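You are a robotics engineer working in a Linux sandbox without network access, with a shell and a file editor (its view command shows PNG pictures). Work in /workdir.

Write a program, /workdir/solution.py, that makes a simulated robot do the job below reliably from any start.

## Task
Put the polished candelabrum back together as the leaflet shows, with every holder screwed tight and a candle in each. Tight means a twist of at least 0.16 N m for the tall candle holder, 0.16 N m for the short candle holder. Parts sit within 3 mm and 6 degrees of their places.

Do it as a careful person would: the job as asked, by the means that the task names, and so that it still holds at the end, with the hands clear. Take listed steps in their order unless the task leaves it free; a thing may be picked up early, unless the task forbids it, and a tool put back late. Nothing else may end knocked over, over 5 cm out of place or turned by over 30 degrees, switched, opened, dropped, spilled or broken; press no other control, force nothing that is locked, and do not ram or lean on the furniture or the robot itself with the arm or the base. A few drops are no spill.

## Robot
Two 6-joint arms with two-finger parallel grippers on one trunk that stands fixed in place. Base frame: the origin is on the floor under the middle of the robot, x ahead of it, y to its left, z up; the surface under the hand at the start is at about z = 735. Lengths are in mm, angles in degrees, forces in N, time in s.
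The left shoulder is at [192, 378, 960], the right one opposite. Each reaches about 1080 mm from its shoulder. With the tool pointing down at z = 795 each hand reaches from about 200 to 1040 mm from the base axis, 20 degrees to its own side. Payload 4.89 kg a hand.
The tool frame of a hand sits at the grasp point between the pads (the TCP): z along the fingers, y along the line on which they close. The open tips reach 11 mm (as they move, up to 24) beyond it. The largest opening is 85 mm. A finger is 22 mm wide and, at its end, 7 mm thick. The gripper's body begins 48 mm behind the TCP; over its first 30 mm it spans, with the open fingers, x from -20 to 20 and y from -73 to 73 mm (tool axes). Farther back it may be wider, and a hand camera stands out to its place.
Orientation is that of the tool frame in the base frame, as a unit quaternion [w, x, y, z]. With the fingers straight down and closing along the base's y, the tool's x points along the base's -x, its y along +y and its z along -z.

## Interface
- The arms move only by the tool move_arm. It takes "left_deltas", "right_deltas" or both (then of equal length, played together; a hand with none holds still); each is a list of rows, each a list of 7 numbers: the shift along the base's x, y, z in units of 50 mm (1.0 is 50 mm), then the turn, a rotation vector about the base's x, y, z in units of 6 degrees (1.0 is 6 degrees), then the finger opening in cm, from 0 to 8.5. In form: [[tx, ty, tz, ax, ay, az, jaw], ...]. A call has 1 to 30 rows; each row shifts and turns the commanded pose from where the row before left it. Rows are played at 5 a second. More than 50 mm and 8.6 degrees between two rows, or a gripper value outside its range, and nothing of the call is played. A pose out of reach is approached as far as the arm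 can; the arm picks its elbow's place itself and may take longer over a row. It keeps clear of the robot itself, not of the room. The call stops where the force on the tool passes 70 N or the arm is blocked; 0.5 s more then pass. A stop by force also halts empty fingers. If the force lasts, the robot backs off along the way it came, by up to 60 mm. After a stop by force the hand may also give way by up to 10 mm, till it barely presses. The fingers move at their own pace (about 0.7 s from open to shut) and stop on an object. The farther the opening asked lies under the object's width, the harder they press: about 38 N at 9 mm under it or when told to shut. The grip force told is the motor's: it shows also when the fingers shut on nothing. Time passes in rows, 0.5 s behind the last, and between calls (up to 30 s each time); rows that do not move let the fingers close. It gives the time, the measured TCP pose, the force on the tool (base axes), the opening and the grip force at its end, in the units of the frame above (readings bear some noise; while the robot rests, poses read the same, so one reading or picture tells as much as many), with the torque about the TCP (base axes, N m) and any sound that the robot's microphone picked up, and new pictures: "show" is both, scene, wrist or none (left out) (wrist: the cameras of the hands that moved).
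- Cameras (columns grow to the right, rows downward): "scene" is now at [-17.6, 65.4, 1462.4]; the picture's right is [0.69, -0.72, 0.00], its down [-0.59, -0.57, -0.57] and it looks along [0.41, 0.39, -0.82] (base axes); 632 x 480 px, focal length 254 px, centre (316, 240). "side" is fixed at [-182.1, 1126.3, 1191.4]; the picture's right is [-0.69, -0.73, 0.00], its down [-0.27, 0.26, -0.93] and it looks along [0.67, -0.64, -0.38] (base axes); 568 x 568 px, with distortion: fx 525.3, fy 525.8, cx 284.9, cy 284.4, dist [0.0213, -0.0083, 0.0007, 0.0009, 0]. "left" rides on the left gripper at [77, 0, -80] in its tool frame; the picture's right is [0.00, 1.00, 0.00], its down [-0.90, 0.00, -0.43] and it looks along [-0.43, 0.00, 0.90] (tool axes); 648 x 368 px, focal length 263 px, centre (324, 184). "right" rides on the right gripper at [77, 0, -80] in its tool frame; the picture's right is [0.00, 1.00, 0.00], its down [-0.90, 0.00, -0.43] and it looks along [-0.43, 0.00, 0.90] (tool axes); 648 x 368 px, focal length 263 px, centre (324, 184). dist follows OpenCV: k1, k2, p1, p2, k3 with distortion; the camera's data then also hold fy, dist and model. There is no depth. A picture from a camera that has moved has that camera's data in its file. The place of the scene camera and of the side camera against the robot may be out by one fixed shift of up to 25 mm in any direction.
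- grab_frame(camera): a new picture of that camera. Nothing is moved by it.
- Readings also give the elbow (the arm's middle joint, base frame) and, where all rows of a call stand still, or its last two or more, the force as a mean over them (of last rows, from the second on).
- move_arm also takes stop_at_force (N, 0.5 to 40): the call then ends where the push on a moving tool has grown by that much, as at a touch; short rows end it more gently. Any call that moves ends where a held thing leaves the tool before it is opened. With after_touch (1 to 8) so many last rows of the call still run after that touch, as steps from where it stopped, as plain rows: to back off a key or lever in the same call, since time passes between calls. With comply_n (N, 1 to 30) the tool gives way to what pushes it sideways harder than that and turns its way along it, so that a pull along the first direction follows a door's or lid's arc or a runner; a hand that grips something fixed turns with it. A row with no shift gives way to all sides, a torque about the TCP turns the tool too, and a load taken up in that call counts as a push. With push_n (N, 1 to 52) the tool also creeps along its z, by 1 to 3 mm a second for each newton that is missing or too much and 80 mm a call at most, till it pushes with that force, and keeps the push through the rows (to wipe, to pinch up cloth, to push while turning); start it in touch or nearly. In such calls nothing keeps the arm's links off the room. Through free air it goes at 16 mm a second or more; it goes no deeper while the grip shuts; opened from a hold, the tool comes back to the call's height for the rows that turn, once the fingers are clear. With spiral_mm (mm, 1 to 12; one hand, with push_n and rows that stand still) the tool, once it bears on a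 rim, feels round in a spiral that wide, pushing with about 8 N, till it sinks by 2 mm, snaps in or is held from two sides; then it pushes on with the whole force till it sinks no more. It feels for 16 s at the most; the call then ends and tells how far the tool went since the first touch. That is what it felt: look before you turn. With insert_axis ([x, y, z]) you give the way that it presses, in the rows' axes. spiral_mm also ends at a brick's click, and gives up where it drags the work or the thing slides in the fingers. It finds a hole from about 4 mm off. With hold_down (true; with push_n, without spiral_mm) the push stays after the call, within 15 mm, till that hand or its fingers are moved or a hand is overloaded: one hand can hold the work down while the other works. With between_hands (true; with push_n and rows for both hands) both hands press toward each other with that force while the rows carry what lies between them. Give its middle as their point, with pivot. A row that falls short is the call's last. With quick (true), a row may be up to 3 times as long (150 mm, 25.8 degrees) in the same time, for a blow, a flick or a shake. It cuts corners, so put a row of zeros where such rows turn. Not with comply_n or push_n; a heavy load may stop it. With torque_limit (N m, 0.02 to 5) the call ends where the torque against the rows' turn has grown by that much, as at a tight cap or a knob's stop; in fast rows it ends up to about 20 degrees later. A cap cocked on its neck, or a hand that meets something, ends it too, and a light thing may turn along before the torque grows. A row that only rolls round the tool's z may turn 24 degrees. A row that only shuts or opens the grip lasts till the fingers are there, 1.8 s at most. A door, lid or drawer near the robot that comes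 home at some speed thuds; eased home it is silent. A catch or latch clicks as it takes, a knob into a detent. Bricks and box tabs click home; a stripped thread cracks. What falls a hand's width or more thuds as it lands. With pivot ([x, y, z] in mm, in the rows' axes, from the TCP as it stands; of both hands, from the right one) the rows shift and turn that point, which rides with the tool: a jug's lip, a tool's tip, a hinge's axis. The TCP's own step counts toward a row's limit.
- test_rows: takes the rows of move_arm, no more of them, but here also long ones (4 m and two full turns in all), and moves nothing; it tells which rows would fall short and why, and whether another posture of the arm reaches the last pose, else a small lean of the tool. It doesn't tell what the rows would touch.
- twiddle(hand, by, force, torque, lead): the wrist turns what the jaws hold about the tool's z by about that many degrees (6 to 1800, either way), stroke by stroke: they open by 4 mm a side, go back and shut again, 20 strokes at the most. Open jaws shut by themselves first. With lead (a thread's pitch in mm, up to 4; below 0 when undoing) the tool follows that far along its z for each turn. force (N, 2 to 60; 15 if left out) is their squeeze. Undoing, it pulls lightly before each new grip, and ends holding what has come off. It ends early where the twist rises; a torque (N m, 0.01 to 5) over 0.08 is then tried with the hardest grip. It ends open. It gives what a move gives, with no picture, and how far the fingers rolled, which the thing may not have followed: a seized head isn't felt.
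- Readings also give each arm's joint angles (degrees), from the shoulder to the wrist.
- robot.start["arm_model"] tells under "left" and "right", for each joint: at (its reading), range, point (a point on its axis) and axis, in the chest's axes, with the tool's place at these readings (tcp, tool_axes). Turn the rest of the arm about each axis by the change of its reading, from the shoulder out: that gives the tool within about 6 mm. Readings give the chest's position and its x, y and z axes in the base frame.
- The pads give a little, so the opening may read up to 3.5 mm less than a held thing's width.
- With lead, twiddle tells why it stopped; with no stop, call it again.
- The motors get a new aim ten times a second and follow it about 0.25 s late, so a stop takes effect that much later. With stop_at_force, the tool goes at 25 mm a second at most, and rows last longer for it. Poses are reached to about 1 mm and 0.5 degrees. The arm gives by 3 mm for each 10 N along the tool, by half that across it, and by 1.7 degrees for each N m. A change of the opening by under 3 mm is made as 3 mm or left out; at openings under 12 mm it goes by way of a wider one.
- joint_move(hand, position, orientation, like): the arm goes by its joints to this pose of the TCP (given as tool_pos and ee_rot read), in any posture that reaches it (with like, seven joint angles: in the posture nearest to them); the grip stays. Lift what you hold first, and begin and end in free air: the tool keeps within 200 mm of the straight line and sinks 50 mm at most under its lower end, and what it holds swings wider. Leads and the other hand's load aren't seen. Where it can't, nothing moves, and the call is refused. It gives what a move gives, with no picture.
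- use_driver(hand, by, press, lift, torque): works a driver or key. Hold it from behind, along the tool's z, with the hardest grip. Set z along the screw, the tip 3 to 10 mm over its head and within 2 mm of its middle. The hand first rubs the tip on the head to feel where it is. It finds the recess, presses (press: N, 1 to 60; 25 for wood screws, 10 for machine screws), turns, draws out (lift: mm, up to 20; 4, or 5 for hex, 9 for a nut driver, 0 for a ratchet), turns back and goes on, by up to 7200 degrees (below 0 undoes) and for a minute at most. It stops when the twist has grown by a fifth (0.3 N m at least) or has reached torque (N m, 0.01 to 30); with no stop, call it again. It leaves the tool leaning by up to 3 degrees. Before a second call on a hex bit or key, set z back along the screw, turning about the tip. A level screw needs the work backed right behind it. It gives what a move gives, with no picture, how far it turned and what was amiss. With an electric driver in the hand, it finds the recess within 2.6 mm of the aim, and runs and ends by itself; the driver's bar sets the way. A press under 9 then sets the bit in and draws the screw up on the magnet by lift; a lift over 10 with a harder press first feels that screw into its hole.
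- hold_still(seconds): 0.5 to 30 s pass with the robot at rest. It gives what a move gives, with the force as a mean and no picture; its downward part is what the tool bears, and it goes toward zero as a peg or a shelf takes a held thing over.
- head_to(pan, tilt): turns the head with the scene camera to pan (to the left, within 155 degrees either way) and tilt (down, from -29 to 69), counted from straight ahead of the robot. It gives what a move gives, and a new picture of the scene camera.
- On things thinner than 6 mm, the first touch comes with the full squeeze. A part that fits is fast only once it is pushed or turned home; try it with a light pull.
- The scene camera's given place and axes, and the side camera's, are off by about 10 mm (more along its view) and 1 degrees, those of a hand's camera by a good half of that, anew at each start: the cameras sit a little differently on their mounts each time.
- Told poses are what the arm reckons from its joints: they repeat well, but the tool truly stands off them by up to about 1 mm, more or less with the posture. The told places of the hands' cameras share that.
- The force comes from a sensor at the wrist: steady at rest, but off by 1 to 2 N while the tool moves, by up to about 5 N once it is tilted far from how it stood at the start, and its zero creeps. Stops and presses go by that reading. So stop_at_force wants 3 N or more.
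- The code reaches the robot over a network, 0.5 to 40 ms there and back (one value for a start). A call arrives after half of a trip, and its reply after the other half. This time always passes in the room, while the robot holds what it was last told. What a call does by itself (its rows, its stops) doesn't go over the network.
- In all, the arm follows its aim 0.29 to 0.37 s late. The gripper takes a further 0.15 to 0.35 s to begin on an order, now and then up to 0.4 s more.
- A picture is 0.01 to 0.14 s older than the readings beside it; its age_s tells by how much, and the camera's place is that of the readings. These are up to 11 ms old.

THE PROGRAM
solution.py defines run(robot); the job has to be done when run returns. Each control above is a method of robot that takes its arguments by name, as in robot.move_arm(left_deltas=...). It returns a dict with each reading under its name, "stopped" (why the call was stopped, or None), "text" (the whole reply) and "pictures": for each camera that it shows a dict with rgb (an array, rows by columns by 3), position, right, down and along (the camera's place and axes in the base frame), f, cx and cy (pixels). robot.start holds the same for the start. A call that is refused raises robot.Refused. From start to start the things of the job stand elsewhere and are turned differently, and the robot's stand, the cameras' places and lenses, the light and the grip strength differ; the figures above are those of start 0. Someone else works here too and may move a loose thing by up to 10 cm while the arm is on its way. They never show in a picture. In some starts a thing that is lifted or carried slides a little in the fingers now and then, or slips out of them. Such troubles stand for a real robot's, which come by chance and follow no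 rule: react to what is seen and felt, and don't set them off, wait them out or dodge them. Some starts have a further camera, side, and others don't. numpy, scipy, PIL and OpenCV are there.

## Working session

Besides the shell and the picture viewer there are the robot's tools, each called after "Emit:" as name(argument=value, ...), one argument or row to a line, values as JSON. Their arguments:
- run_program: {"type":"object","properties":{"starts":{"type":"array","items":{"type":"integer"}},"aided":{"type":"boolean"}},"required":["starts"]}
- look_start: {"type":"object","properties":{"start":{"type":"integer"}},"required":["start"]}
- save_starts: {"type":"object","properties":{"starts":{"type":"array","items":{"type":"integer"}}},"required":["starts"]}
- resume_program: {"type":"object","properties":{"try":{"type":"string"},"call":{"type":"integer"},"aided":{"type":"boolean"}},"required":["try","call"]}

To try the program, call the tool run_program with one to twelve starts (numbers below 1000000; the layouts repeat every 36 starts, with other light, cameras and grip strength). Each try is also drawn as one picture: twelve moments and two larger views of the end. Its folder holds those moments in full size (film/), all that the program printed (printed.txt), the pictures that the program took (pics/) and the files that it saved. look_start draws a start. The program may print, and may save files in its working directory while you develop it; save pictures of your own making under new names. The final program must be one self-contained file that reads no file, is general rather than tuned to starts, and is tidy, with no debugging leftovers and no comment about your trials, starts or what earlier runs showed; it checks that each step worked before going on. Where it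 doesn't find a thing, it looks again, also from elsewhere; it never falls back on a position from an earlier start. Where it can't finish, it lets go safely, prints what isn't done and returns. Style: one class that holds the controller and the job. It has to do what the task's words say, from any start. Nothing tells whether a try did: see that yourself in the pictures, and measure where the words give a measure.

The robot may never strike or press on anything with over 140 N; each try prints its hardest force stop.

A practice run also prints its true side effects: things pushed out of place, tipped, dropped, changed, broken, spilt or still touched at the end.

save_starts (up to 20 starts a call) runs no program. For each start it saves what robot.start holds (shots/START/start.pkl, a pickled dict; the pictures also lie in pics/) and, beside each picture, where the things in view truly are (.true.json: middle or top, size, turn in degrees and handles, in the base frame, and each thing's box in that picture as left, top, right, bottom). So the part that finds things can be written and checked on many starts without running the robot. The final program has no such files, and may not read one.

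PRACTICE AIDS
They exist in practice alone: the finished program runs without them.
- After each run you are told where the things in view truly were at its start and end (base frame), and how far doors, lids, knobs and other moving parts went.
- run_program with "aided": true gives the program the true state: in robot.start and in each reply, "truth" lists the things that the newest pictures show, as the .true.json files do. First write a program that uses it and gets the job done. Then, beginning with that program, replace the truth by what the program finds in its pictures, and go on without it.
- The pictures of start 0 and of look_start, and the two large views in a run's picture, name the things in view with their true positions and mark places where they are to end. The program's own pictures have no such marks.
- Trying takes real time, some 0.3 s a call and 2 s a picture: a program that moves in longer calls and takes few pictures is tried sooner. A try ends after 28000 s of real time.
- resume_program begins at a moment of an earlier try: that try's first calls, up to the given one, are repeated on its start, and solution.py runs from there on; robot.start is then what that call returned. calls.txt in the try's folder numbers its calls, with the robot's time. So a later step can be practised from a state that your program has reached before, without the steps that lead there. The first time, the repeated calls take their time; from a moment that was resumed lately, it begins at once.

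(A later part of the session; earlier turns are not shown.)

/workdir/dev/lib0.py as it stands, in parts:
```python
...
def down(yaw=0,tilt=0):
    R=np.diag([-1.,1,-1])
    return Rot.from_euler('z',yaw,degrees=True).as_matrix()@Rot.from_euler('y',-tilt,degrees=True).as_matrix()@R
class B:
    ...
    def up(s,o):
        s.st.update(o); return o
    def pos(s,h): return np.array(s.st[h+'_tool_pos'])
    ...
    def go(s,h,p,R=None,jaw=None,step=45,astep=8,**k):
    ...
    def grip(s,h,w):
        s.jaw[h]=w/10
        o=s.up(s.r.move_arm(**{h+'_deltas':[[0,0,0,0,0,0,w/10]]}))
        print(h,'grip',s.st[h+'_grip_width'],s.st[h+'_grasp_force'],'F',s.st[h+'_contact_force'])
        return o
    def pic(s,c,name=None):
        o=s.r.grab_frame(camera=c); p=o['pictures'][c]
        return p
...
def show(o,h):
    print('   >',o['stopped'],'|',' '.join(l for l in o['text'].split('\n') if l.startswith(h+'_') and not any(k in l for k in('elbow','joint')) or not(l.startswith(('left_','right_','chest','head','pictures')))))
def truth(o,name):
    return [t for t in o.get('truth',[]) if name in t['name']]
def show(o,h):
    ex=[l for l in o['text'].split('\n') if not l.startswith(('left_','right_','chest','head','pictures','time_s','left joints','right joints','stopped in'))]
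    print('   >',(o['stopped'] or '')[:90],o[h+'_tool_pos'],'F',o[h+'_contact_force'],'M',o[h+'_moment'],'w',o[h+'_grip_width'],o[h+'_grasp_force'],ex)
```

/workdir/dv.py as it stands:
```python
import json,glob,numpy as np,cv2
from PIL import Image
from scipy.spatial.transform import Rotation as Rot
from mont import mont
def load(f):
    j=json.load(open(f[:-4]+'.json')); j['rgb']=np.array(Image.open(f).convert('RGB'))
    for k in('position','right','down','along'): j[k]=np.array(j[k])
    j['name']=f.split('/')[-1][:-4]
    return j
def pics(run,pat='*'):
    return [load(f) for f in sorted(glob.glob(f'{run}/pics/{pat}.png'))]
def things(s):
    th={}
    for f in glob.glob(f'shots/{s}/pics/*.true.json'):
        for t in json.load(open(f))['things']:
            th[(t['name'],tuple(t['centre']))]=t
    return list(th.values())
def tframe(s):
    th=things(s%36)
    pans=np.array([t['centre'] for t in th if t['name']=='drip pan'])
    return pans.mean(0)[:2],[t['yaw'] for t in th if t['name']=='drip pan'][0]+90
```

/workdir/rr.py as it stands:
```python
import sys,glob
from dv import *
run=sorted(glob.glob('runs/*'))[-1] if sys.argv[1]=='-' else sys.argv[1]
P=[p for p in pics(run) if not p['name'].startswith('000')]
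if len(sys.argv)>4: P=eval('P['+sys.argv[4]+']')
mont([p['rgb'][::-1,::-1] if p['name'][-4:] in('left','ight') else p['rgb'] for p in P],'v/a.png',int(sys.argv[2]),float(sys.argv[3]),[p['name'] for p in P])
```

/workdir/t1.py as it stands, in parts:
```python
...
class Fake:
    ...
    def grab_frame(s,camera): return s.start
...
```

View /workdir/v/a.png

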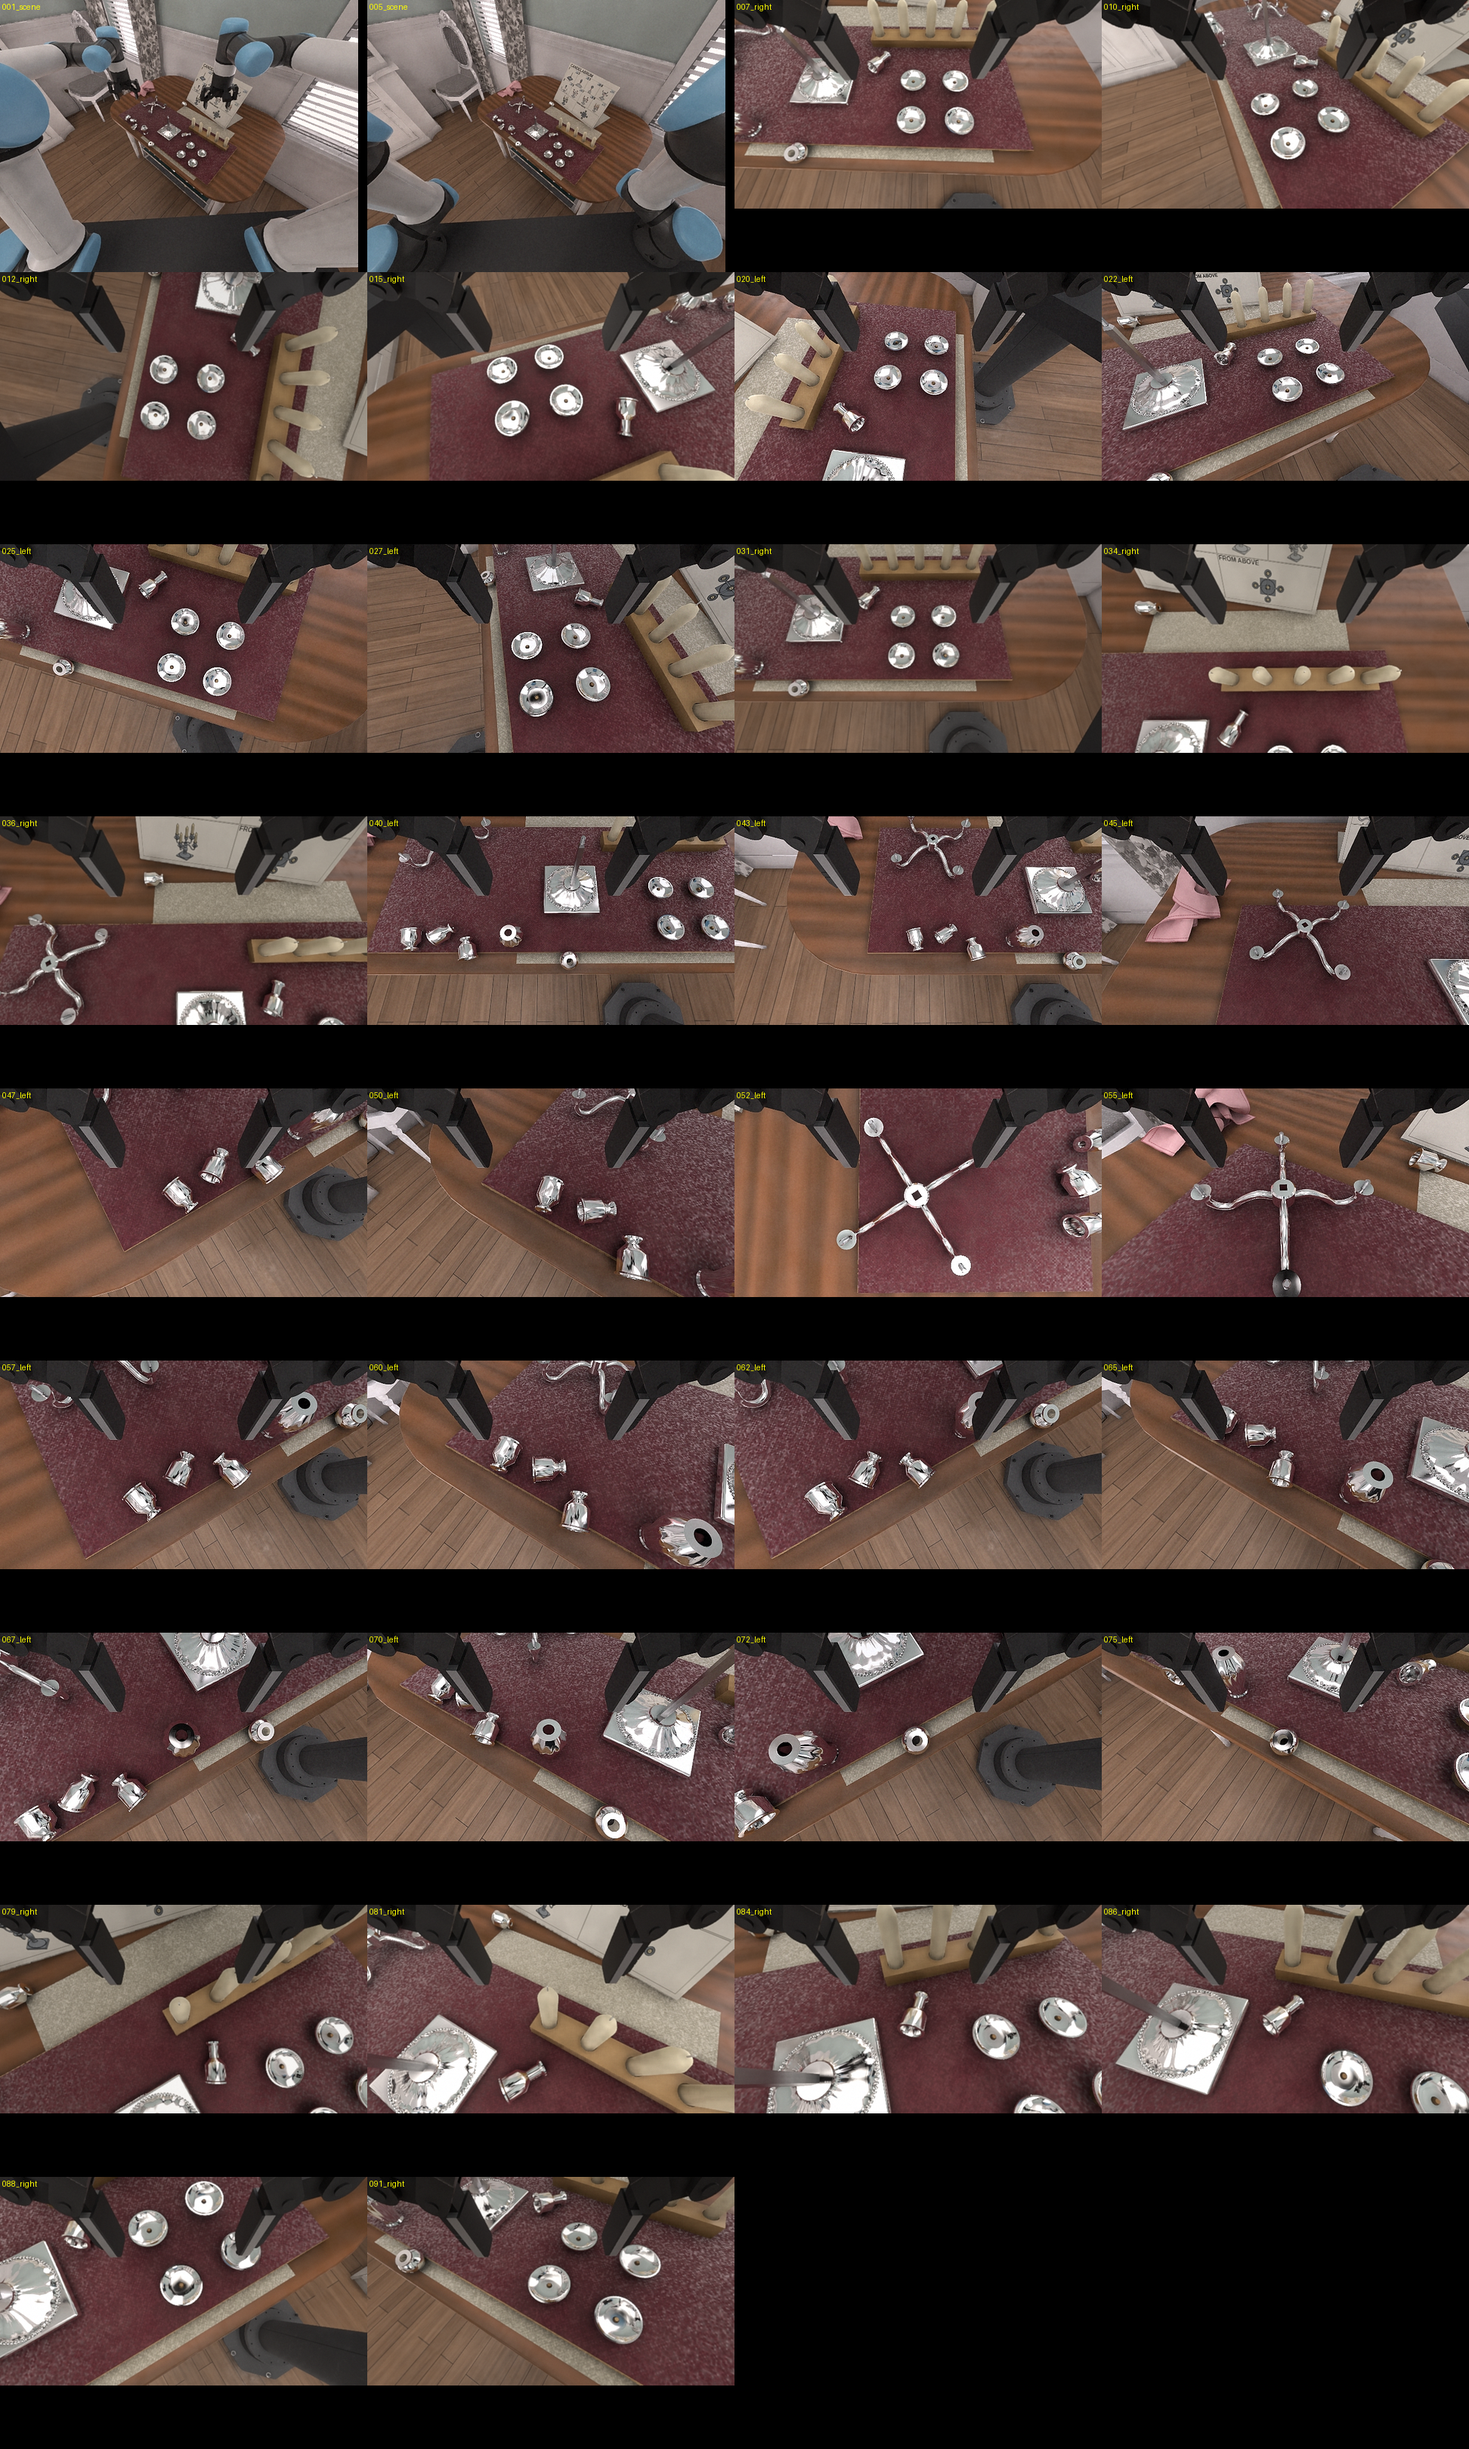

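```bash
cd /workdir; cat dev/lib0.py; for f in 3 4 5 6; do echo "--- e$f"; cat dev/e$f.py; done; tail -30 runs/009_start5/calls.txt | cut -c1-200
```

```text
import numpy as np, cv2, pickle
from scipy.spatial.transform import Rotation as Rot
def unit(v):
    v=np.asarray(v,float); return v/np.linalg.norm(v)
def down(yaw=0,tilt=0):
    R=np.diag([-1.,1,-1])
    return Rot.from_euler('z',yaw,degrees=True).as_matrix()@Rot.from_euler('y',-tilt,degrees=True).as_matrix()@R
class B:
    def __init__(s,robot):
        s.r=robot; s.st=dict(robot.start); s.jaw={h:min(8.5,s.st[h+'_grip_width']/10) for h in('left','right')}; s.n=0
    def up(s,o):
        s.st.update(o); return o
    def pos(s,h): return np.array(s.st[h+'_tool_pos'])
    def rot(s,h):
        w,x,y,z=s.st[h+'_ee_rot']; return Rot.from_quat([x,y,z,w]).as_matrix()
    def rows(s,h,p,R,step=45,astep=8):
        d=np.asarray(p,float)-s.pos(h); rv=np.degrees(Rot.from_matrix(R@s.rot(h).T).as_rotvec())
        n=int(max(1,np.ceil(np.linalg.norm(d)/step),np.ceil(np.linalg.norm(rv)/astep)))
        return [[*(d/n/50),*(rv/n/6),s.jaw[h]] for _ in range(n)]
    def go(s,h,p,R=None,jaw=None,step=45,astep=8,**k):
        if R is None: R=s.rot(h)
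        if jaw is not None: s.jaw[h]=jaw/10
        rows=s.rows(h,p,R,step,astep)
        while rows:
            o=s.up(s.r.move_arm(**{h+'_deltas':[list(map(float,r)) for r in rows[:30]]},**k)); rows=rows[30:]
            if o['stopped']: print('stopped',o['stopped']); break
        if 0: print(h,"at",s.pos(h),'err',(s.pos(h)-p).round(1),round(np.degrees(Rot.from_matrix(R@s.rot(h).T).magnitude()),2),'F',s.st[h+'_contact_force'],'w',s.st[h+'_grip_width'],'t',s.st['time_s'])
        return o
    def grip(s,h,w):
        s.jaw[h]=w/10
        o=s.up(s.r.move_arm(**{h+'_deltas':[[0,0,0,0,0,0,w/10]]}))
        print(h,'grip',s.st[h+'_grip_width'],s.st[h+'_grasp_force'],'F',s.st[h+'_contact_force'])
        return o
    def pic(s,c,name=None):
        o=s.r.grab_frame(camera=c); p=o['pictures'][c]
        return p
    def look(s,h,target,dist,yaw,pitch):
        # camera looks at target; pitch below the horizontal
        R=down(yaw,90-pitch-25.5)
        along=R@np.array([-.4305,0,.9026]); cam=np.asarray(target)-dist*along
        s.go(h,cam-R@np.array([77,0,-80.]),R); return s.pic(h)
def show(o,h):
    print('   >',o['stopped'],'|',' '.join(l for l in o['text'].split('\n') if l.startswith(h+'_') and not any(k in l for k in('elbow','joint')) or not(l.startswith(('left_','right_','chest','head','pictures')))))
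def truth(o,name):
    return [t for t in o.get('truth',[]) if name in t['name']]
def show(o,h):
    ex=[l for l in o['text'].split('\n') if not l.startswith(('left_','right_','chest','head','pictures','time_s','left joints','right joints','stopped in'))]
    print('   >',(o['stopped'] or '')[:90],o[h+'_tool_pos'],'F',o[h+'_contact_force'],'M',o[h+'_moment'],'w',o[h+'_grip_width'],o[h+'_grasp_force'],ex)
--- e3
def run(robot):
    b=B(robot); rod=np.array([675,-53,0.])
    b.go('right',[450,-500,1100])
    h='left'
    R=down(-30,30); z=R[:,2]
    c=np.array([564,11,780.])
    b.go(h,c-z*8+[0,0,120],R,jaw=70)
    b.go(h,c-z*8,R,step=25); b.pic(h)
    show(b.grip(h,30),h)
    b.go(h,b.pos(h)+[0,0,170]); b.pic(h)
    b.go(h,rod+[0,0,890+37]-z*8,R); b.pic(h)
    show(b.go(h,rod+[0,0,765+37]-z*8,R,stop_at_force=6),h); b.pic(h)
    b.grip(h,70)
    b.go(h,b.pos(h)-z*100); b.go(h,b.pos(h)+[0,0,100])
    b.go(h,[700,250,1000],down(-31))
    h='right'; R=down(0)
    b.go(h,[700,-220,1000],R); b.go(h,[920,-220,950],R,jaw=50); b.pic(h)
    show(b.go(h,[920,-220,740],R,stop_at_force=5),h)
    b.go(h,b.pos(h)+[0,0,5]); b.grip(h,24)
    z0=b.pos(h)[2]-735
    b.go(h,[920,-220,950]);b.pic(h)
    b.go(h,rod+[0,0,890+z0]);b.pic(h)
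    show(b.go(h,rod+[0,0,820+z0],stop_at_force=5),h);b.pic(h)
    b.grip(h,50); b.go(h,b.pos(h)+[0,0,120]); b.go(h,[550,-400,1000])
    h='left'; R=down(-31)
    b.go(h,[824,207,850],R,jaw=55);b.pic(h)
    show(b.go(h,[824,207,780],R,stop_at_force=5),h)
    show(b.grip(h,20),h);b.pic(h)
    show(b.go(h,[824,207,950],R),h);b.pic(h)
    R=down(-45)
    b.go(h,rod+[0,0,950],R); b.go(h,rod+[0,0,910],R);b.pic(h)
    show(b.go(h,rod+[0,0,860],stop_at_force=5),h);b.pic(h)
    b.grip(h,55); b.go(h,b.pos(h)+[0,0,80]); b.pic(h)
    b.go(h,[600,300,1050])
    b.look('right',rod+[0,0,840],230,0,25)
--- e4
def standup(b,h,c,az,t0,zc,dest,yaw2,name):
    R=down(az,-45); z=R[:,2]; tcp=c-z*14
    b.go(h,tcp+[0,0,120],R,jaw=50); b.go(h,tcp+[0,0,40],R); b.pic(h)
    show(b.go(h,tcp,R,stop_at_force=4),h)
    show(b.grip(h,18),h); b.pic(h)
    b.go(h,tcp+[0,0,100],R)
    R2=down(yaw2,t0-45); z2=R2[:,2]; c2=np.array([*dest,743+zc])
    b.go(h,tcp+[0,0,100],down(yaw2,-45))
    b.go(h,c2-z2*14+[0,0,60],R2); b.go(h,c2-z2*14+[0,0,15],R2); b.pic(h)
    show(b.go(h,c2-z2*14+[0,0,-8],R2,stop_at_force=3),h)
    b.grip(h,50); b.pic(h)
    b.go(h,b.pos(h)-z2*60)
    b.go(h,[*dest,850],down(yaw2)); p=b.r.grab_frame(camera=h)
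    t=min(truth(p,name),key=lambda t:np.hypot(t['centre'][0]-dest[0],t['centre'][1]-dest[1])); print(t)
    return t['centre']
def run(robot):
    b=B(robot); rod=np.array([675,-53,0.])
    h='right'
    b.go(h,[560,-200,1000],down(0),jaw=50)
    b.go(h,[599,-153,850]); b.go(h,[599,-153,769],step=20); show(b.grip(h,18),h)
    b.go(h,[599,-160,850]); b.go(h,[610,-395,850],down(0)); b.go(h,[610,-395,850],down(150)); b.go(h,[610,-395,780])
    show(b.go(h,[610,-395,765],stop_at_force=3),h); b.grip(h,50); b.go(h,[610,-395,850])
    t=standup(b,h,np.array([610,-395,759.]),150,81.5,39,[600,-395],0,'tall')
    b.go(h,[t[0],t[1],795],step=20); show(b.grip(h,18),h); b.pic(h)
    b.go(h,[t[0],t[1],960]); b.go(h,rod+[0,0,945],down(45)); b.pic(h)
    show(b.go(h,rod+[0,0,920],stop_at_force=4),h); b.pic(h)
    o=b.up(robot.twiddle(hand=h,by=1800,force=20,torque=0.2,lead=1.0)); show(o,h); b.pic(h)
    print(truth(o,'tall'))
--- e5
def run(robot):
    b=B(robot); rod=np.array([675,-53,0.])
    h='right'
    print(robot.start['text'])
    show(b.grip(h,15),h)
    for i in range(3):
        o=b.up(robot.move_arm(right_deltas=[[0,0,0,0,0,-.25,1.5]]*10,torque_limit=0.12)); show(o,h); print(o['right_joint angles'][-1],truth(robot.grab_frame(camera=h),'tall'))
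        if o['right_moment'][2]>.2: break
    b.grip(h,45); b.go(h,b.pos(h)+[0,0,60]); b.go(h,[585,-238,980],down(90));b.go(h,[585,-238,980],down(0),jaw=70)
    b.go(h,[585,-238,840]); b.pic(h); show(b.go(h,[585,-238,773],step=20),h); show(b.grip(h,44),h); b.pic(h)
    b.go(h,[585,-238,930]); b.go(h,[582,-53,930]); b.go(h,[582,-53,910]); b.pic(h)
    show(b.go(h,[582,-53,885],stop_at_force=3),h); b.pic(h); b.grip(h,62); b.go(h,[582,-53,980]); o=robot.grab_frame(camera=h); print(truth(o,'pan'))
    b.go(h,[560,-400,1000])
    h='left'
    b.go(h,[600,150,1000],down(100))
    t=standup(b,h,np.array([624-6,99,758.]),180,87,25,[700,200],150,'short')
    b.go(h,[t[0],t[1],783],step=20); show(b.grip(h,18),h); b.pic(h)
    b.go(h,[t[0],t[1],960]); b.go(h,[t[0],t[1],960],down(60));b.go(h,[582,-53,960],down(0)); b.go(h,[582,-53,930]); b.pic(h)
    show(b.go(h,[582,-53,905],stop_at_force=4),h); b.pic(h)
    o=b.up(robot.twiddle(hand=h,by=1800,force=20,torque=0.2,lead=1.0)); show(o,h); o=robot.grab_frame(camera=h)
    print(truth(o,'short'),truth(o,'branch'))
    b.go(h,b.pos(h)+[0,0,80]); b.go(h,[600,300,1000])
    h='right'
    b.go(h,[800,-153,950],down(0),jaw=40); b.pic(h); b.go(h,[800,-153,825],step=20); show(b.grip(h,17),h); b.pic(h)
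    show(b.go(h,[800,-153,870],step=10),h); b.go(h,[800,-153,1040]); b.go(h,[582,-53,1040]); b.go(h,[582,-53,1005]); b.pic(h)
    show(b.go(h,[582,-53,960],stop_at_force=4),h); o=robot.grab_frame(camera=h); print(truth(o,'candle'))
    show(b.go(h,[582,-53,960],stop_at_force=10),h); o=robot.grab_frame(camera=h); print(truth(o,'candle'))
    b.grip(h,40); b.go(h,b.pos(h)+[0,0,80]); b.pic(h)
--- e6
def run(robot):
    b=B(robot)
    b.go('left',[650,50,1100],down(0)); 
    b.go('right',[600,-330,1150],down(60))
    b.look('right',[650,50,1160],380,90,0)
    b.go('left',[650,50,1100],down(-90)); b.pic('right'); b.pic('left')
    b.grip('left',50); b.pic('right'); b.pic('left')
    b.grip('left',30); b.pic('right'); b.pic('left')
    b.grip('left',0); b.pic('right'); b.pic('left')
    robot.head_to(pan=0,tilt=69)
57 85.3 s move_arm
58 86.8 s move_arm
59 87.8 s move_arm
60 89.6 s move_arm
61 90.8 s move_arm
62 90.8 s grab_frame
63 93.1 s move_arm
64 94.5 s move_arm
65 94.6 s grab_frame
66 95.8 s move_arm
67 100.2 s move_arm
68 103.1 s move_arm
69 103.9 s move_arm
70 104.0 s grab_frame
71 105.5 s move_arm
72 106.8 s move_arm
73 106.8 s grab_frame
74 108.0 s move_arm
75 109.7 s move_arm
76 109.7 s grab_frame
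77 111.0 s move_arm
78 112.4 s move_arm
79 112.5 s grab_frame
80 113.9 s move_arm
81 117.0 s move_arm
82 117.0 s grab_frame
83 118.6 s move_arm
84 118.7 s grab_frame
85 184.8 s twiddle
86 184.9 s grab_frame
```

```bash
cd /workdir; cat > dev/e7.py <<'EOF'
def standup(b,h,c,az,t0,zc,dest,yaw2,name):
    R=down(az,-45); z=R[:,2]; tcp=c-z*14
    b.go(h,tcp+[0,0,120],R,jaw=50); b.go(h,tcp+[0,0,40],R); b.pic(h)
    show(b.go(h,tcp,R,stop_at_force=4),h)
    show(b.grip(h,18),h); b.pic(h)
    b.go(h,tcp+[0,0,100],R)
    R2=down(yaw2,t0-45); z2=R2[:,2]; c2=np.array([*dest,743+zc])
    b.go(h,tcp+[0,0,100],down(yaw2,-45))
    b.go(h,c2-z2*14+[0,0,60],R2); b.go(h,c2-z2*14+[0,0,15],R2); b.pic(h)
    show(b.go(h,c2-z2*14+[0,0,-8],R2,stop_at_force=3),h)
    b.grip(h,50); b.pic(h)
    b.go(h,b.pos(h)-z2*60)
    b.go(h,[*dest,850],down(yaw2)); p=b.r.grab_frame(camera=h)
    t=min(truth(p,name),key=lambda t:np.hypot(t['centre'][0]-dest[0],t['centre'][1]-dest[1])); print(t)
    return t['centre']
def tr(robot,h,*names):
    o=robot.grab_frame(camera=h)
    for n in names: print('   T',n,[(t['centre'],t.get('yaw'),t.get('tilt')) for t in truth(o,n)])
def run(robot):
    b=B(robot); rod=np.array([675,-53,0.])
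    h='right'
    print(robot.start['text'])
    tr(robot,h,'tall','branch')
    o=b.up(robot.twiddle(hand=h,by=1800,force=20,torque=0.2,lead=1.0)); show(o,h); print(o['right_joint angles'], o.keys())
    tr(robot,h,'tall','branch')
    o=b.up(robot.twiddle(hand=h,by=360,force=20,torque=0.2,lead=1.0)); show(o,h); print(o['right_joint angles'])
    tr(robot,h,'tall','branch')
EOF
cat dev/lib0.py dev/e7.py > solution.py
```

```text
(no output)
```

Emit:
resume_program(
  try="runs/009_start5",
  call=85,
  aided=true,
)

```text
start 5: the program ran to its end; ended at 244 s after 5 calls; force stops 0; side effects: none; picture: runs/013_start5/film.png
truly, at the start (base frame, mm): fluted column middle [564.0, 11.0, 772.0], turned 80.0 degrees; round collar middle [920.0, -220.0, 745.0], turned 63.0 degrees; candelabrum branch middle [824.0, 207.0, 766.0], turned 104.0 degrees; drip pan middle [585.0, -238.0, 758.0], turned -90.0 degrees; drip pan middle [585.0, -323.0, 758.0], turned -90.0 degrees; drip pan middle [670.0, -238.0, 758.0], turned -90.0 degrees; drip pan middle [670.0, -323.0, 758.0], turned -90.0 degrees; ivory candle middle [800.0, -153.0, 793.0], turned -90.0 degrees; ivory candle middle [800.0, -213.0, 793.0], turned -90.0 degrees; ivory candle middle [800.0, -273.0, 793.0], turned -90.0 degrees; ivory candle middle [800.0, -333.0, 793.0], turned -90.0 degrees; ivory candle middle [800.0, -393.0, 793.0], turned -90.0 degrees; tall candle holder middle [586.0, -153.0, 757.0], turned -123.0 degrees; short candle holder middle [624.0, 99.0, 758.0], turned 81.0 degrees; short candle holder middle [637.0, 254.0, 758.0], turned 151.0 degrees; short candle holder middle [583.0, 332.0, 758.0], turned -121.0 degrees
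truly, at the end (base frame, mm): fluted column middle [675.0, -54.0, 802.0], turned 79.0 degrees; round collar middle [676.0, -53.0, 841.0], turned 64.0 degrees; candelabrum branch middle [675.0, -54.0, 858.0], turned 90.0 degrees; drip pan middle [585.0, -238.0, 758.0], turned -90.0 degrees; drip pan middle [585.0, -323.0, 758.0], turned -90.0 degrees; drip pan middle [670.0, -238.0, 758.0], turned -90.0 degrees; drip pan middle [670.0, -323.0, 758.0], turned -90.0 degrees; ivory candle middle [800.0, -153.0, 793.0], turned -90.0 degrees; ivory candle middle [800.0, -213.0, 793.0], turned -90.0 degrees; ivory candle middle [800.0, -273.0, 793.0], turned -90.0 degrees; ivory candle middle [800.0, -333.0, 793.0], turned -90.0 degrees; ivory candle middle [800.0, -393.0, 793.0], turned -90.0 degrees; tall candle holder middle [675.0, -53.0, 901.0], turned -143.0 degrees; short candle holder middle [624.0, 99.0, 758.0], turned 81.0 degrees; short candle holder middle [637.0, 253.0, 758.0], turned 151.0 degrees; short candle holder middle [583.0, 332.0, 758.0], turned -121.0 degrees
time_s: 184.8
left_tool_pos: [600.6, 299.9, 1049.9]
left_ee_rot: [0.003, 0.382, 0.924, 0.0]
left_contact_force: [0.8, 0.5, -0.3]
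left_mean force: [0.63, 0.45, -0.55]
left_moment: [-0.06, 0.11, -0.01]
left_grip_width: 55.2
left_grasp_force: 0.0
left_joint angles: [-1.6, 7.3, 0.0, 95.9, 103.6, 89.8, -46.5]
left_elbow: [114.1, 414.0, 1382.0]
right_tool_pos: [674.8, -53.2, 927.4]
right_ee_rot: [0.007, 0.923, 0.384, -0.004]
right_contact_force: [-0.1, -0.1, 0.9]
right_mean force: [-0.08, -0.12, 0.68]
right_moment: [0.01, 0.0, 0.0]
right_grip_width: 44.4
right_grasp_force: 0.1
right_joint angles: [20.3, 34.3, 0.0, 76.7, 110.6, 90.9, 155.2]
right_elbow: [282.1, -330.0, 1311.1]
chest position: [-0.1, -0.1, 959.9]
chest axes: [[1.0, 0.0, 0.0], [0.0, 1.0, 0.0], [0.0, 0.0, 1.0]]
head pan, tilt: [3.3, 48.7]
fingers rolled: 1080.0
strokes: 7
   T tall [([675.0, -53.0, 902.0], -120.0, 0)]
   T branch [([675.0, -54.0, 858.0], 90.0, 0)]
   > the twist at the wrist rose to the torque asked for [674.6, -53.0, 926.3] F [0.3, 0.1, 0.1] M [-0.02, 0.06, 0.0] w 44.4 0.0 ['fingers rolled: 361.0', 'strokes: 5', 'stopped: the twist at the wrist rose to the torque asked for']
[20.2, 34.4, 0.0, 76.7, 110.6, 90.6, -2.8] dict_keys(['stopped', 'text', 'time_s', 'left_tool_pos', 'left_ee_rot', 'left_contact_force', 'left_mean force', 'left_moment', 'left_grip_width', 'left_grasp_force', 'left_joint angles', 'left_elbow', 'right_tool_pos', 'right_ee_rot', 'right_contact_force', 'right_mean force', 'right_moment', 'right_grip_width', 'right_grasp_force', 'right_joint angles', 'right_elbow', 'chest position', 'chest axes', 'head pan, tilt', 'fingers rolled', 'strokes', 'truth', 'pictures'])
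   T tall [([675.0, -53.0, 901.0], -143.0, 0)]
   T branch [([675.0, -54.0, 858.0], 90.0, 0)]
   > the twist at the wrist rose to the torque asked for [674.3, -53.1, 926.4] F [-0.2, 0.1, 0.1] M [-0.02, -0.02, 0.0] w 44.4 0.0 ['fingers rolled: 0.0', 'strokes: 2', 'stopped: the twist at the wrist rose to the torque asked for']
[20.2, 34.3, 0.0, 76.9, 110.7, 90.5, -2.2]
   T tall [([675.0, -53.0, 901.0], -143.0, 0)]
   T branch [([675.0, -54.0, 858.0], 90.0, 0)]
```

```bash
cd /workdir; cat > dev/e8.py <<'EOF'
def tr(robot,h,*names):
    o=robot.grab_frame(camera=h)
    return [[(t['centre'],t.get('yaw'),t.get('tilt')) for t in truth(o,n)] for n in names]
def run(robot):
    b=B(robot); rod=np.array([675,-53,0.])
    h='right'
    o=b.up(robot.twiddle(hand=h,by=1800,force=20,torque=0.2,lead=1.0)); show(o,h)
    b.grip(h,15)
    o=robot.hold_still(seconds=0.5); print(o['right_moment'],tr(robot,h,'tall','branch'))
    for i in range(14):
        o=b.up(robot.move_arm(right_deltas=[[0,0,0,0,0,-2/6,1.5]])); print(o['right_moment'],o['right_contact_force'],o['right_joint angles'][-1],tr(robot,h,'tall','branch'),[l for l in o['text'].split('\n') if 'sound' in l])
    for i in range(14):
        o=b.up(robot.move_arm(right_deltas=[[0,0,0,0,0,3/6,1.5]])); print(o['right_moment'],o['right_joint angles'][-1],tr(robot,h,'tall','branch'))
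EOF
cat dev/lib0.py dev/e8.py > solution.py
```

```text
(no output)
```

Emit:
resume_program(
  try="runs/009_start5",
  call=85,
  aided=true,
)

```text
start 5: the program ran to its end; ended at 259 s after 60 calls; force stops 0; side effects: tall socket is still touched; picture: runs/014_start5/film.png
truly, at the start (base frame, mm): fluted column middle [564.0, 11.0, 772.0], turned 80.0 degrees; round collar middle [920.0, -220.0, 745.0], turned 63.0 degrees; candelabrum branch middle [824.0, 207.0, 766.0], turned 104.0 degrees; drip pan middle [585.0, -238.0, 758.0], turned -90.0 degrees; drip pan middle [585.0, -323.0, 758.0], turned -90.0 degrees; drip pan middle [670.0, -238.0, 758.0], turned -90.0 degrees; drip pan middle [670.0, -323.0, 758.0], turned -90.0 degrees; ivory candle middle [800.0, -153.0, 793.0], turned -90.0 degrees; ivory candle middle [800.0, -213.0, 793.0], turned -90.0 degrees; ivory candle middle [800.0, -273.0, 793.0], turned -90.0 degrees; ivory candle middle [800.0, -333.0, 793.0], turned -90.0 degrees; ivory candle middle [800.0, -393.0, 793.0], turned -90.0 degrees; tall candle holder middle [586.0, -153.0, 757.0], turned -123.0 degrees; short candle holder middle [624.0, 99.0, 758.0], turned 81.0 degrees; short candle holder middle [637.0, 254.0, 758.0], turned 151.0 degrees; short candle holder middle [583.0, 332.0, 758.0], turned -121.0 degrees
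truly, at the end (base frame, mm): fluted column middle [672.0, -52.0, 802.0], turned 81.0 degrees; round collar middle [674.0, -52.0, 841.0], turned 66.0 degrees; candelabrum branch middle [673.0, -52.0, 858.0], turned 92.0 degrees; drip pan middle [585.0, -238.0, 758.0], turned -90.0 degrees; drip pan middle [585.0, -323.0, 758.0], turned -90.0 degrees; drip pan middle [670.0, -238.0, 758.0], turned -90.0 degrees; drip pan middle [670.0, -323.0, 758.0], turned -90.0 degrees; ivory candle middle [800.0, -153.0, 793.0], turned -90.0 degrees; ivory candle middle [800.0, -213.0, 793.0], turned -90.0 degrees; ivory candle middle [800.0, -273.0, 793.0], turned -90.0 degrees; ivory candle middle [800.0, -333.0, 793.0], turned -90.0 degrees; ivory candle middle [800.0, -393.0, 793.0], turned -90.0 degrees; tall candle holder middle [673.0, -52.0, 901.0], turned -135.0 degrees; short candle holder middle [624.0, 98.0, 758.0], turned 81.0 degrees; short candle holder middle [637.0, 253.0, 758.0], turned 151.0 degrees; short candle holder middle [583.0, 332.0, 758.0], turned -121.0 degrees
0.0, 0)]] []
[0.04, 0.01, 0.45] [-3.4, -1.1, 0.6] 11.5 [[([675.0, -53.0, 901.0], -155.0, 0)], [([675.0, -53.0, 858.0], 90.0, 0)]] []
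[0.04, -0.12, 0.48] [-4.3, -1.0, 0.3] 13.3 [[([675.0, -53.0, 901.0], -156.0, 0)], [([675.0, -53.0, 858.0], 90.0, 0)]] []
[0.03, -0.03, 0.51] [-3.9, -1.1, 0.0] 15.1 [[([675.0, -53.0, 901.0], -158.0, 0)], [([675.0, -53.0, 858.0], 90.0, 0)]] []
[0.0, 0.0, 0.53] [-3.6, -0.9, 0.4] 17.3 [[([675.0, -53.0, 901.0], -159.0, 0)], [([675.0, -53.0, 858.0], 90.0, 0)]] []
[0.01, 0.05, 0.62] [-3.7, -1.1, 0.4] 19.3 [[([675.0, -53.0, 901.0], -160.0, 0)], [([675.0, -53.0, 858.0], 90.0, 0)]] []
[-0.01, 0.0, 0.64] [-3.6, -1.0, 1.0] 21.0 [[([675.0, -53.0, 901.0], -161.0, 0)], [([675.0, -53.0, 858.0], 89.0, 0)]] []
[-0.04, -0.06, 0.48] [-3.5, 2.2, 0.0] 23.4 [[([675.0, -53.0, 901.0], -162.0, 0)], [([675.0, -53.0, 858.0], 89.0, 0)]] []
[0.07, -0.02, 0.47] [-2.2, 1.7, 0.5] 25.1 [[([675.0, -53.0, 901.0], -162.0, 0)], [([675.0, -53.0, 858.0], 89.0, 0)]] []
[-0.01, 0.0, 0.45] [-0.8, 2.3, 0.2] 27.5 [[([675.0, -53.0, 901.0], -162.0, 0)], [([675.0, -53.0, 858.0], 89.0, 0)]] []
[-0.02, -0.09, -0.18] 25.7 [[([675.0, -53.0, 901.0], -162.0, 0)], [([675.0, -53.0, 858.0], 89.0, 0)]]
[0.04, -0.1, -0.11] 22.4 [[([675.0, -53.0, 901.0], -162.0, 0)], [([675.0, -53.0, 858.0], 89.0, 0)]]
[0.05, -0.01, -0.21] 19.6 [[([675.0, -53.0, 901.0], -162.0, 0)], [([675.0, -53.0, 858.0], 89.0, 0)]]
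[0.0, -0.04, -0.34] 16.9 [[([675.0, -53.0, 901.0], -162.0, 0)], [([675.0, -53.0, 858.0], 89.0, 0)]]
[0.05, -0.05, -0.53] 14.0 [[([675.0, -53.0, 901.0], -161.0, 0)], [([675.0, -53.0, 858.0], 90.0, 0)]]
[0.05, -0.04, -0.46] 11.3 [[([673.0, -52.0, 901.0], -159.0, 0)], [([673.0, -52.0, 858.0], 91.0, 0)]]
[0.22, -0.03, -0.47] 8.4 [[([673.0, -52.0, 901.0], -156.0, 0)], [([673.0, -52.0, 858.0], 91.0, 0)]]
[0.27, -0.05, -0.41] 5.3 [[([673.0, -52.0, 901.0], -153.0, 0)], [([673.0, -52.0, 858.0], 91.0, 0)]]
[0.19, 0.06, -0.34] 2.3 [[([673.0, -52.0, 901.0], -150.0, 0)], [([673.0, -52.0, 858.0], 92.0, 0)]]
[0.28, -0.01, -0.29] -0.9 [[([673.0, -52.0, 901.0], -147.0, 0)], [([673.0, -52.0, 858.0], 92.0, 0)]]
[0.3, -0.04, -0.27] -4.3 [[([673.0, -52.0, 901.0], -144.0, 0)], [([673.0, -52.0, 858.0], 92.0, 0)]]
[0.2, 0.0, -0.24] -7.2 [[([673.0, -52.0, 901.0], -141.0, 0)], [([673.0, -52.0, 858.0], 92.0, 0)]]
[0.24, -0.07, -0.19] -10.2 [[([673.0, -52.0, 901.0], -138.0, 0)], [([673.0, -52.0, 858.0], 92.0, 0)]]
[0.25, -0.03, -0.16] -13.2 [[([673.0, -52.0, 901.0], -135.0, 0)], [([673.0, -52.0, 858.0], 92.0, 0)]]
```

```bash
cd /workdir; head -9 runs/014_start5/printed.txt
```

```text
   > the twist at the wrist rose to the torque asked for [673.9, -53.2, 926.3] F [0.4, 0.1, 0.1] M [-0.02, 0.06, 0.0] w 44.4 0.0 ['fingers rolled: 382.0', 'strokes: 5', 'stopped: the twist at the wrist rose to the torque asked for']
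right grip 29.5 36.0 F [0.1, 0.0, 0.7]
[-0.02, 0.09, 0.01] [[([675.0, -53.0, 901.0], -146.0, 0)], [([675.0, -54.0, 858.0], 90.0, 0)]]
[-0.02, -0.02, 0.33] [-0.5, -0.1, 0.6] 1.8 [[([675.0, -53.0, 901.0], -147.0, 0)], [([675.0, -54.0, 858.0], 90.0, 0)]] []
[-0.02, 0.05, 0.37] [-0.1, 0.1, 0.3] 3.8 [[([675.0, -53.0, 901.0], -148.0, 0)], [([675.0, -54.0, 858.0], 90.0, 0)]] []
[-0.06, 0.04, 0.36] [-0.2, 0.0, 0.4] 5.8 [[([675.0, -53.0, 901.0], -150.0, 0)], [([675.0, -54.0, 858.0], 90.0, 0)]] []
[-0.04, -0.01, 0.41] [-0.5, -0.1, 0.4] 7.8 [[([675.0, -53.0, 901.0], -151.0, 0)], [([675.0, -54.0, 858.0], 90.0, 0)]] []
[0.0, -0.04, 0.46] [-0.6, -0.1, 0.3] 9.7 [[([675.0, -53.0, 901.0], -153.0, 0)], [([675.0, -53.0, 858.0], 90.0, 0)]] []
[0.04, 0.01, 0.45] [-3.4, -1.1, 0.6] 11.5 [[([675.0, -53.0, 901.0], -155.0, 0)], [([675.0, -53.0, 858.0], 90.0, 0)]] []
```

```bash
cd /workdir; tail -7 runs/013_start5/calls.txt; python3 - <<'EOF'
s=open('dev/e7.py').read()
s=s[:s.index('def run')]
s+='''def run(robot):
    b=B(robot); rod=np.array([675,-53,0.])
    h='right'
    b.go(h,b.pos(h)+[0,0,60]); b.go(h,[585,-238,980],down(90));b.go(h,[585,-238,980],down(0),jaw=70)
    b.go(h,[585,-238,840]); b.pic(h); show(b.go(h,[585,-238,773],step=20),h); show(b.grip(h,44),h); b.pic(h)
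    b.go(h,[585,-238,930]); b.pic(h); b.go(h,[582,-53.5,930]); b.go(h,[582,-53.5,910]); b.pic(h)
    show(b.go(h,[582,-53.5,885],stop_at_force=3),h); b.pic(h); b.grip(h,62); b.go(h,[582,-53,980]); tr(robot,h,'pan','branch')
    b.go(h,[560,-400,1000])
    h='left'
    b.go(h,[600,150,1000],down(100))
    t=standup(b,h,np.array([624-6,99,758.]),180,87,25,[700,200],150,'short')
    b.go(h,[t[0],t[1],783],step=20); show(b.grip(h,18),h); b.pic(h)
    b.go(h,[t[0],t[1],960]); b.go(h,[t[0],t[1],960],down(60));b.go(h,[582,-53.5,960],down(0)); b.go(h,[582,-53.5,930]); b.pic(h)
    show(b.go(h,[582,-53.5,905],stop_at_force=4),h); tr(robot,h,'short'); print(b.st['left_joint angles'])
    for k in range(3):
        o=b.up(robot.twiddle(hand=h,by=1800,force=20,torque=0.2,lead=1.0)); show(o,h); tr(robot,h,'short','branch')
        if o['stopped']: break
    b.go(h,b.pos(h)+[0,0,80]); b.go(h,[600,300,1000])
    h='right'
    b.go(h,[800,-153,950],down(0),jaw=40); b.pic(h); b.go(h,[800,-153,825],step=20); show(b.grip(h,17),h); b.pic(h)
    show(b.go(h,[800,-153,870],step=10),h); b.go(h,[800,-153,1040]); b.go(h,[582,-53,1040]); b.go(h,[582,-53.5,1005]); b.pic(h)
    show(b.go(h,[582,-53.5,960],stop_at_force=4),h); tr(robot,h,'ivory')
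    show(b.go(h,[582,-53.5,960],stop_at_force=6),h); tr(robot,h,'ivory')
    b.grip(h,40); b.go(h,b.pos(h)+[0,0,80]); tr(robot,h,'ivory')
'''
open('dev/e9.py','w').write(s)
EOF
cat dev/lib0.py dev/e9.py > solution.py
```

```text
84 118.7 s grab_frame
85 184.8 s twiddle
86 184.9 s grab_frame
87 231.9 s twiddle
88 231.9 s grab_frame
89 244.3 s twiddle
90 244.3 s grab_frame
```

Emit:
resume_program(
  try="runs/013_start5",
  call=88,
  aided=true,
)

```text
start 5: the program ran to its end; ended at 333 s after 68 calls; force stops 0; side effects: table candle on the floor; picture: runs/015_start5/film.png
truly, at the start (base frame, mm): fluted column middle [564.0, 11.0, 772.0], turned 80.0 degrees; round collar middle [920.0, -220.0, 745.0], turned 63.0 degrees; candelabrum branch middle [824.0, 207.0, 766.0], turned 104.0 degrees; drip pan middle [585.0, -238.0, 758.0], turned -90.0 degrees; drip pan middle [585.0, -323.0, 758.0], turned -90.0 degrees; drip pan middle [670.0, -238.0, 758.0], turned -90.0 degrees; drip pan middle [670.0, -323.0, 758.0], turned -90.0 degrees; ivory candle middle [800.0, -153.0, 793.0], turned -90.0 degrees; ivory candle middle [800.0, -213.0, 793.0], turned -90.0 degrees; ivory candle middle [800.0, -273.0, 793.0], turned -90.0 degrees; ivory candle middle [800.0, -333.0, 793.0], turned -90.0 degrees; ivory candle middle [800.0, -393.0, 793.0], turned -90.0 degrees; tall candle holder middle [586.0, -153.0, 757.0], turned -123.0 degrees; short candle holder middle [624.0, 99.0, 758.0], turned 81.0 degrees; short candle holder middle [637.0, 254.0, 758.0], turned 151.0 degrees; short candle holder middle [583.0, 332.0, 758.0], turned -121.0 degrees
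truly, at the end (base frame, mm): fluted column middle [675.0, -54.0, 802.0], turned 79.0 degrees; round collar middle [676.0, -53.0, 841.0], turned 64.0 degrees; candelabrum branch middle [675.0, -54.0, 858.0], turned 90.0 degrees; drip pan middle [582.0, -54.0, 876.0], turned -90.0 degrees; drip pan middle [585.0, -323.0, 758.0], turned -90.0 degrees; drip pan middle [670.0, -238.0, 758.0], turned -90.0 degrees; drip pan middle [670.0, -323.0, 758.0], turned -90.0 degrees; ivory candle middle [338.0, -224.0, 409.0], turned -52.0 degrees; ivory candle middle [800.0, -213.0, 793.0], turned -90.0 degrees; ivory candle middle [800.0, -273.0, 793.0], turned -90.0 degrees; ivory candle middle [800.0, -333.0, 793.0], turned -90.0 degrees; ivory candle middle [800.0, -393.0, 793.0], turned -90.0 degrees; tall candle holder middle [675.0, -53.0, 901.0], turned -143.0 degrees; short candle holder middle [624.0, 99.0, 758.0], turned 81.0 degrees; short candle holder middle [182.0, -34.0, 60.0], turned -118.0 degrees; short candle holder middle [583.0, 332.0, 758.0], turned -121.0 degrees

left grip 37.9 35.4 F [0.4, 0.1, 0.8]
   >  [637.8, 252.9, 783.9] F [0.4, 0.1, 0.8] M [0.02, 0.02, 0.01] w 37.9 35.4 []
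stopped stopped in row 1 (left hand): the force on the tool changed by as much as was asked; the commanded pose now lies on the row's line, as far along as the tool got
   > stopped in row 1 (left hand): the force on the tool changed by as much as was asked; the c [582.6, -52.4, 923.5] F [0.0, 0.3, 1.5] M [-0.04, -0.01, 0.01] w 37.9 36.1 []
   T short [([624.0, 99.0, 758.0], 81.0, 87), ([584.0, -53.0, 897.0], -6.0, 88), ([583.0, 332.0, 758.0], -121.0, 87)]
[31.1, 32.7, 0.0, 80.2, 113.1, 90.0, 31.1]
   > the grip shut on nothing [581.9, -52.1, 920.7] F [0.4, 0.6, -0.2] M [-0.08, 0.06, 0.0] w 0.0 26.9 ['heard: thud', 'fingers rolled: 180.0', 'strokes: 2', 'stopped: the grip shut on nothing']
   T short [([624.0, 99.0, 758.0], 81.0, 87), ([182.0, -34.0, 60.0], -118.0, 87), ([583.0, 332.0, 758.0], -121.0, 87)]
   T branch [([675.0, -54.0, 858.0], 90.0, 0)]
right grip 20.9 21.0 F [0.0, -0.3, 0.2]
   >  [799.3, -152.4, 824.5] F [0.0, -0.3, 0.2] M [0.04, 0.0, 0.02] w 20.9 21.0 []
   >  [800.1, -153.3, 870.2] F [0.4, 0.2, -1.0] M [-0.04, 0.06, -0.01] w 20.9 21.0 []
stopped stopped in row 1 (right hand): the force on the tool changed by as much as was asked; the commanded pose now lies on the row's line, as far along as the tool got
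   > stopped in row 1 (right hand): the force on the tool changed by as much as was asked; the  [582.3, -53.0, 964.1] F [-0.4, -0.3, 0.7] M [0.05, -0.08, 0.03] w 20.9 20.5 []
   T ivory [([583.0, -53.0, 933.0], -90.0, 1), ([800.0, -213.0, 793.0], -90.0, 0), ([800.0, -273.0, 793.0], -90.0, 0), ([800.0, -333.0, 793.0], -90.0, 0), ([800.0, -393.0, 793.0], -90.0, 0)]
stopped stopped in row 1 (right hand): the force on the tool changed by as much as was asked; the commanded pose now lies on the row's line, as far along as the tool got
   > stopped in row 1 (right hand): the force on the tool changed by as much as was asked; the  [582.0, -53.2, 964.1] F [-0.5, 0.1, 0.9] M [-0.01, -0.1, 0.01] w 20.9 21.3 []
   T ivory [([583.0, -54.0, 933.0], -90.0, 1), ([800.0, -213.0, 793.0], -90.0, 0), ([800.0, -273.0, 793.0], -90.0, 0), ([800.0, -333.0, 793.0], -90.0, 0), ([800.0, -393.0, 793.0], -90.0, 0)]
right grip 40.3 0.0 F [-0.8, -0.4, 0.3]
   T ivory [([345.0, -220.0, 437.0], -51.0, 122), ([800.0, -213.0, 793.0], -90.0, 0), ([800.0, -273.0, 793.0], -90.0, 0), ([800.0, -333.0, 793.0], -90.0, 0), ([800.0, -393.0, 793.0], -90.0, 0)]
```

```bash
cd /workdir; head -22 runs/015_start5/printed.txt | cut -c1-260; python3 rr.py - 3 0.7 "0:15"
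```

```text
   >  [584.6, -237.6, 773.0] F [0.0, -0.1, 0.6] M [0.0, 0.0, 0.02] w 70.3 0.0 []
right grip 49.7 20.6 F [-0.3, -0.2, 0.5]
   >  [584.6, -237.6, 773.0] F [-0.3, -0.2, 0.5] M [0.01, -0.03, 0.02] w 49.7 20.6 []
stopped stopped in row 1 (right hand): the force on the tool changed by as much as was asked; the commanded pose now lies on the row's line, as far along as the tool got
   > stopped in row 1 (right hand): the force on the tool changed by as much as was asked; the  [581.9, -52.9, 890.2] F [-0.5, 0.2, 1.8] M [0.0, -0.04, 0.02] w 49.7 20.9 []
right grip 61.7 0.0 F [-0.5, -0.1, 1.0]
   T pan [([582.0, -53.0, 876.0], -90.0, 0), ([585.0, -323.0, 758.0], -90.0, 0), ([670.0, -238.0, 758.0], -90.0, 0), ([670.0, -323.0, 758.0], -90.0, 0)]
   T branch [([675.0, -54.0, 858.0], 90.0, 0)]
   >  [607.6, 114.4, 907.9] F [1.6, 1.2, 0.4] M [-0.11, 0.18, -0.08] w 49.9 0.0 ['left hand out of reach, approached as far as the arm can: row 1 (row 1: joint 6 at its end (1 is at the shoulder); short by 32.0 mm and 5.0 degrees)']
left grip 18.0 0.1 F [1.6, 1.0, 0.4]
   >  [607.6, 114.4, 908.0] F [1.6, 1.0, 0.4] M [-0.09, 0.18, -0.07] w 18.0 0.1 []
   >  [707.9, 195.1, 769.8] F [-1.1, 0.8, -1.6] M [-0.04, 0.08, 0.05] w 18.0 0.1 []
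left grip 49.9 0.1 F [-0.9, 0.7, -1.8]
{'name': 'short candle holder', 'centre': [637.0, 253.0, 758.0], 'size': [31.0, 31.0, 38.0], 'yaw': 151.0, 'tilt': 87, 'foot_top_z': [738.0, 777.0]}
left grip 37.9 35.4 F [0.4, 0.1, 0.8]
   >  [637.8, 252.9, 783.9] F [0.4, 0.1, 0.8] M [0.02, 0.02, 0.01] w 37.9 35.4 []
stopped stopped in row 1 (left hand): the force on the tool changed by as much as was asked; the commanded pose now lies on the row's line, as far along as the tool got
   > stopped in row 1 (left hand): the force on the tool changed by as much as was asked; the c [582.6, -52.4, 923.5] F [0.0, 0.3, 1.5] M [-0.04, -0.01, 0.01] w 37.9 36.1 []
   T short [([624.0, 99.0, 758.0], 81.0, 87), ([584.0, -53.0, 897.0], -6.0, 88), ([583.0, 332.0, 758.0], -121.0, 87)]
[31.1, 32.7, 0.0, 80.2, 113.1, 90.0, 31.1]
   > the grip shut on nothing [581.9, -52.1, 920.7] F [0.4, 0.6, -0.2] M [-0.08, 0.06, 0.0] w 0.0 26.9 ['heard: thud', 'fingers rolled: 180.0', 'strokes: 2', 'stopped: the grip shut on nothing']
   T short [([624.0, 99.0, 758.0], 81.0, 87), ([182.0, -34.0, 60.0], -118.0, 87), ([583.0, 332.0, 758.0], -121.0, 87)]
```

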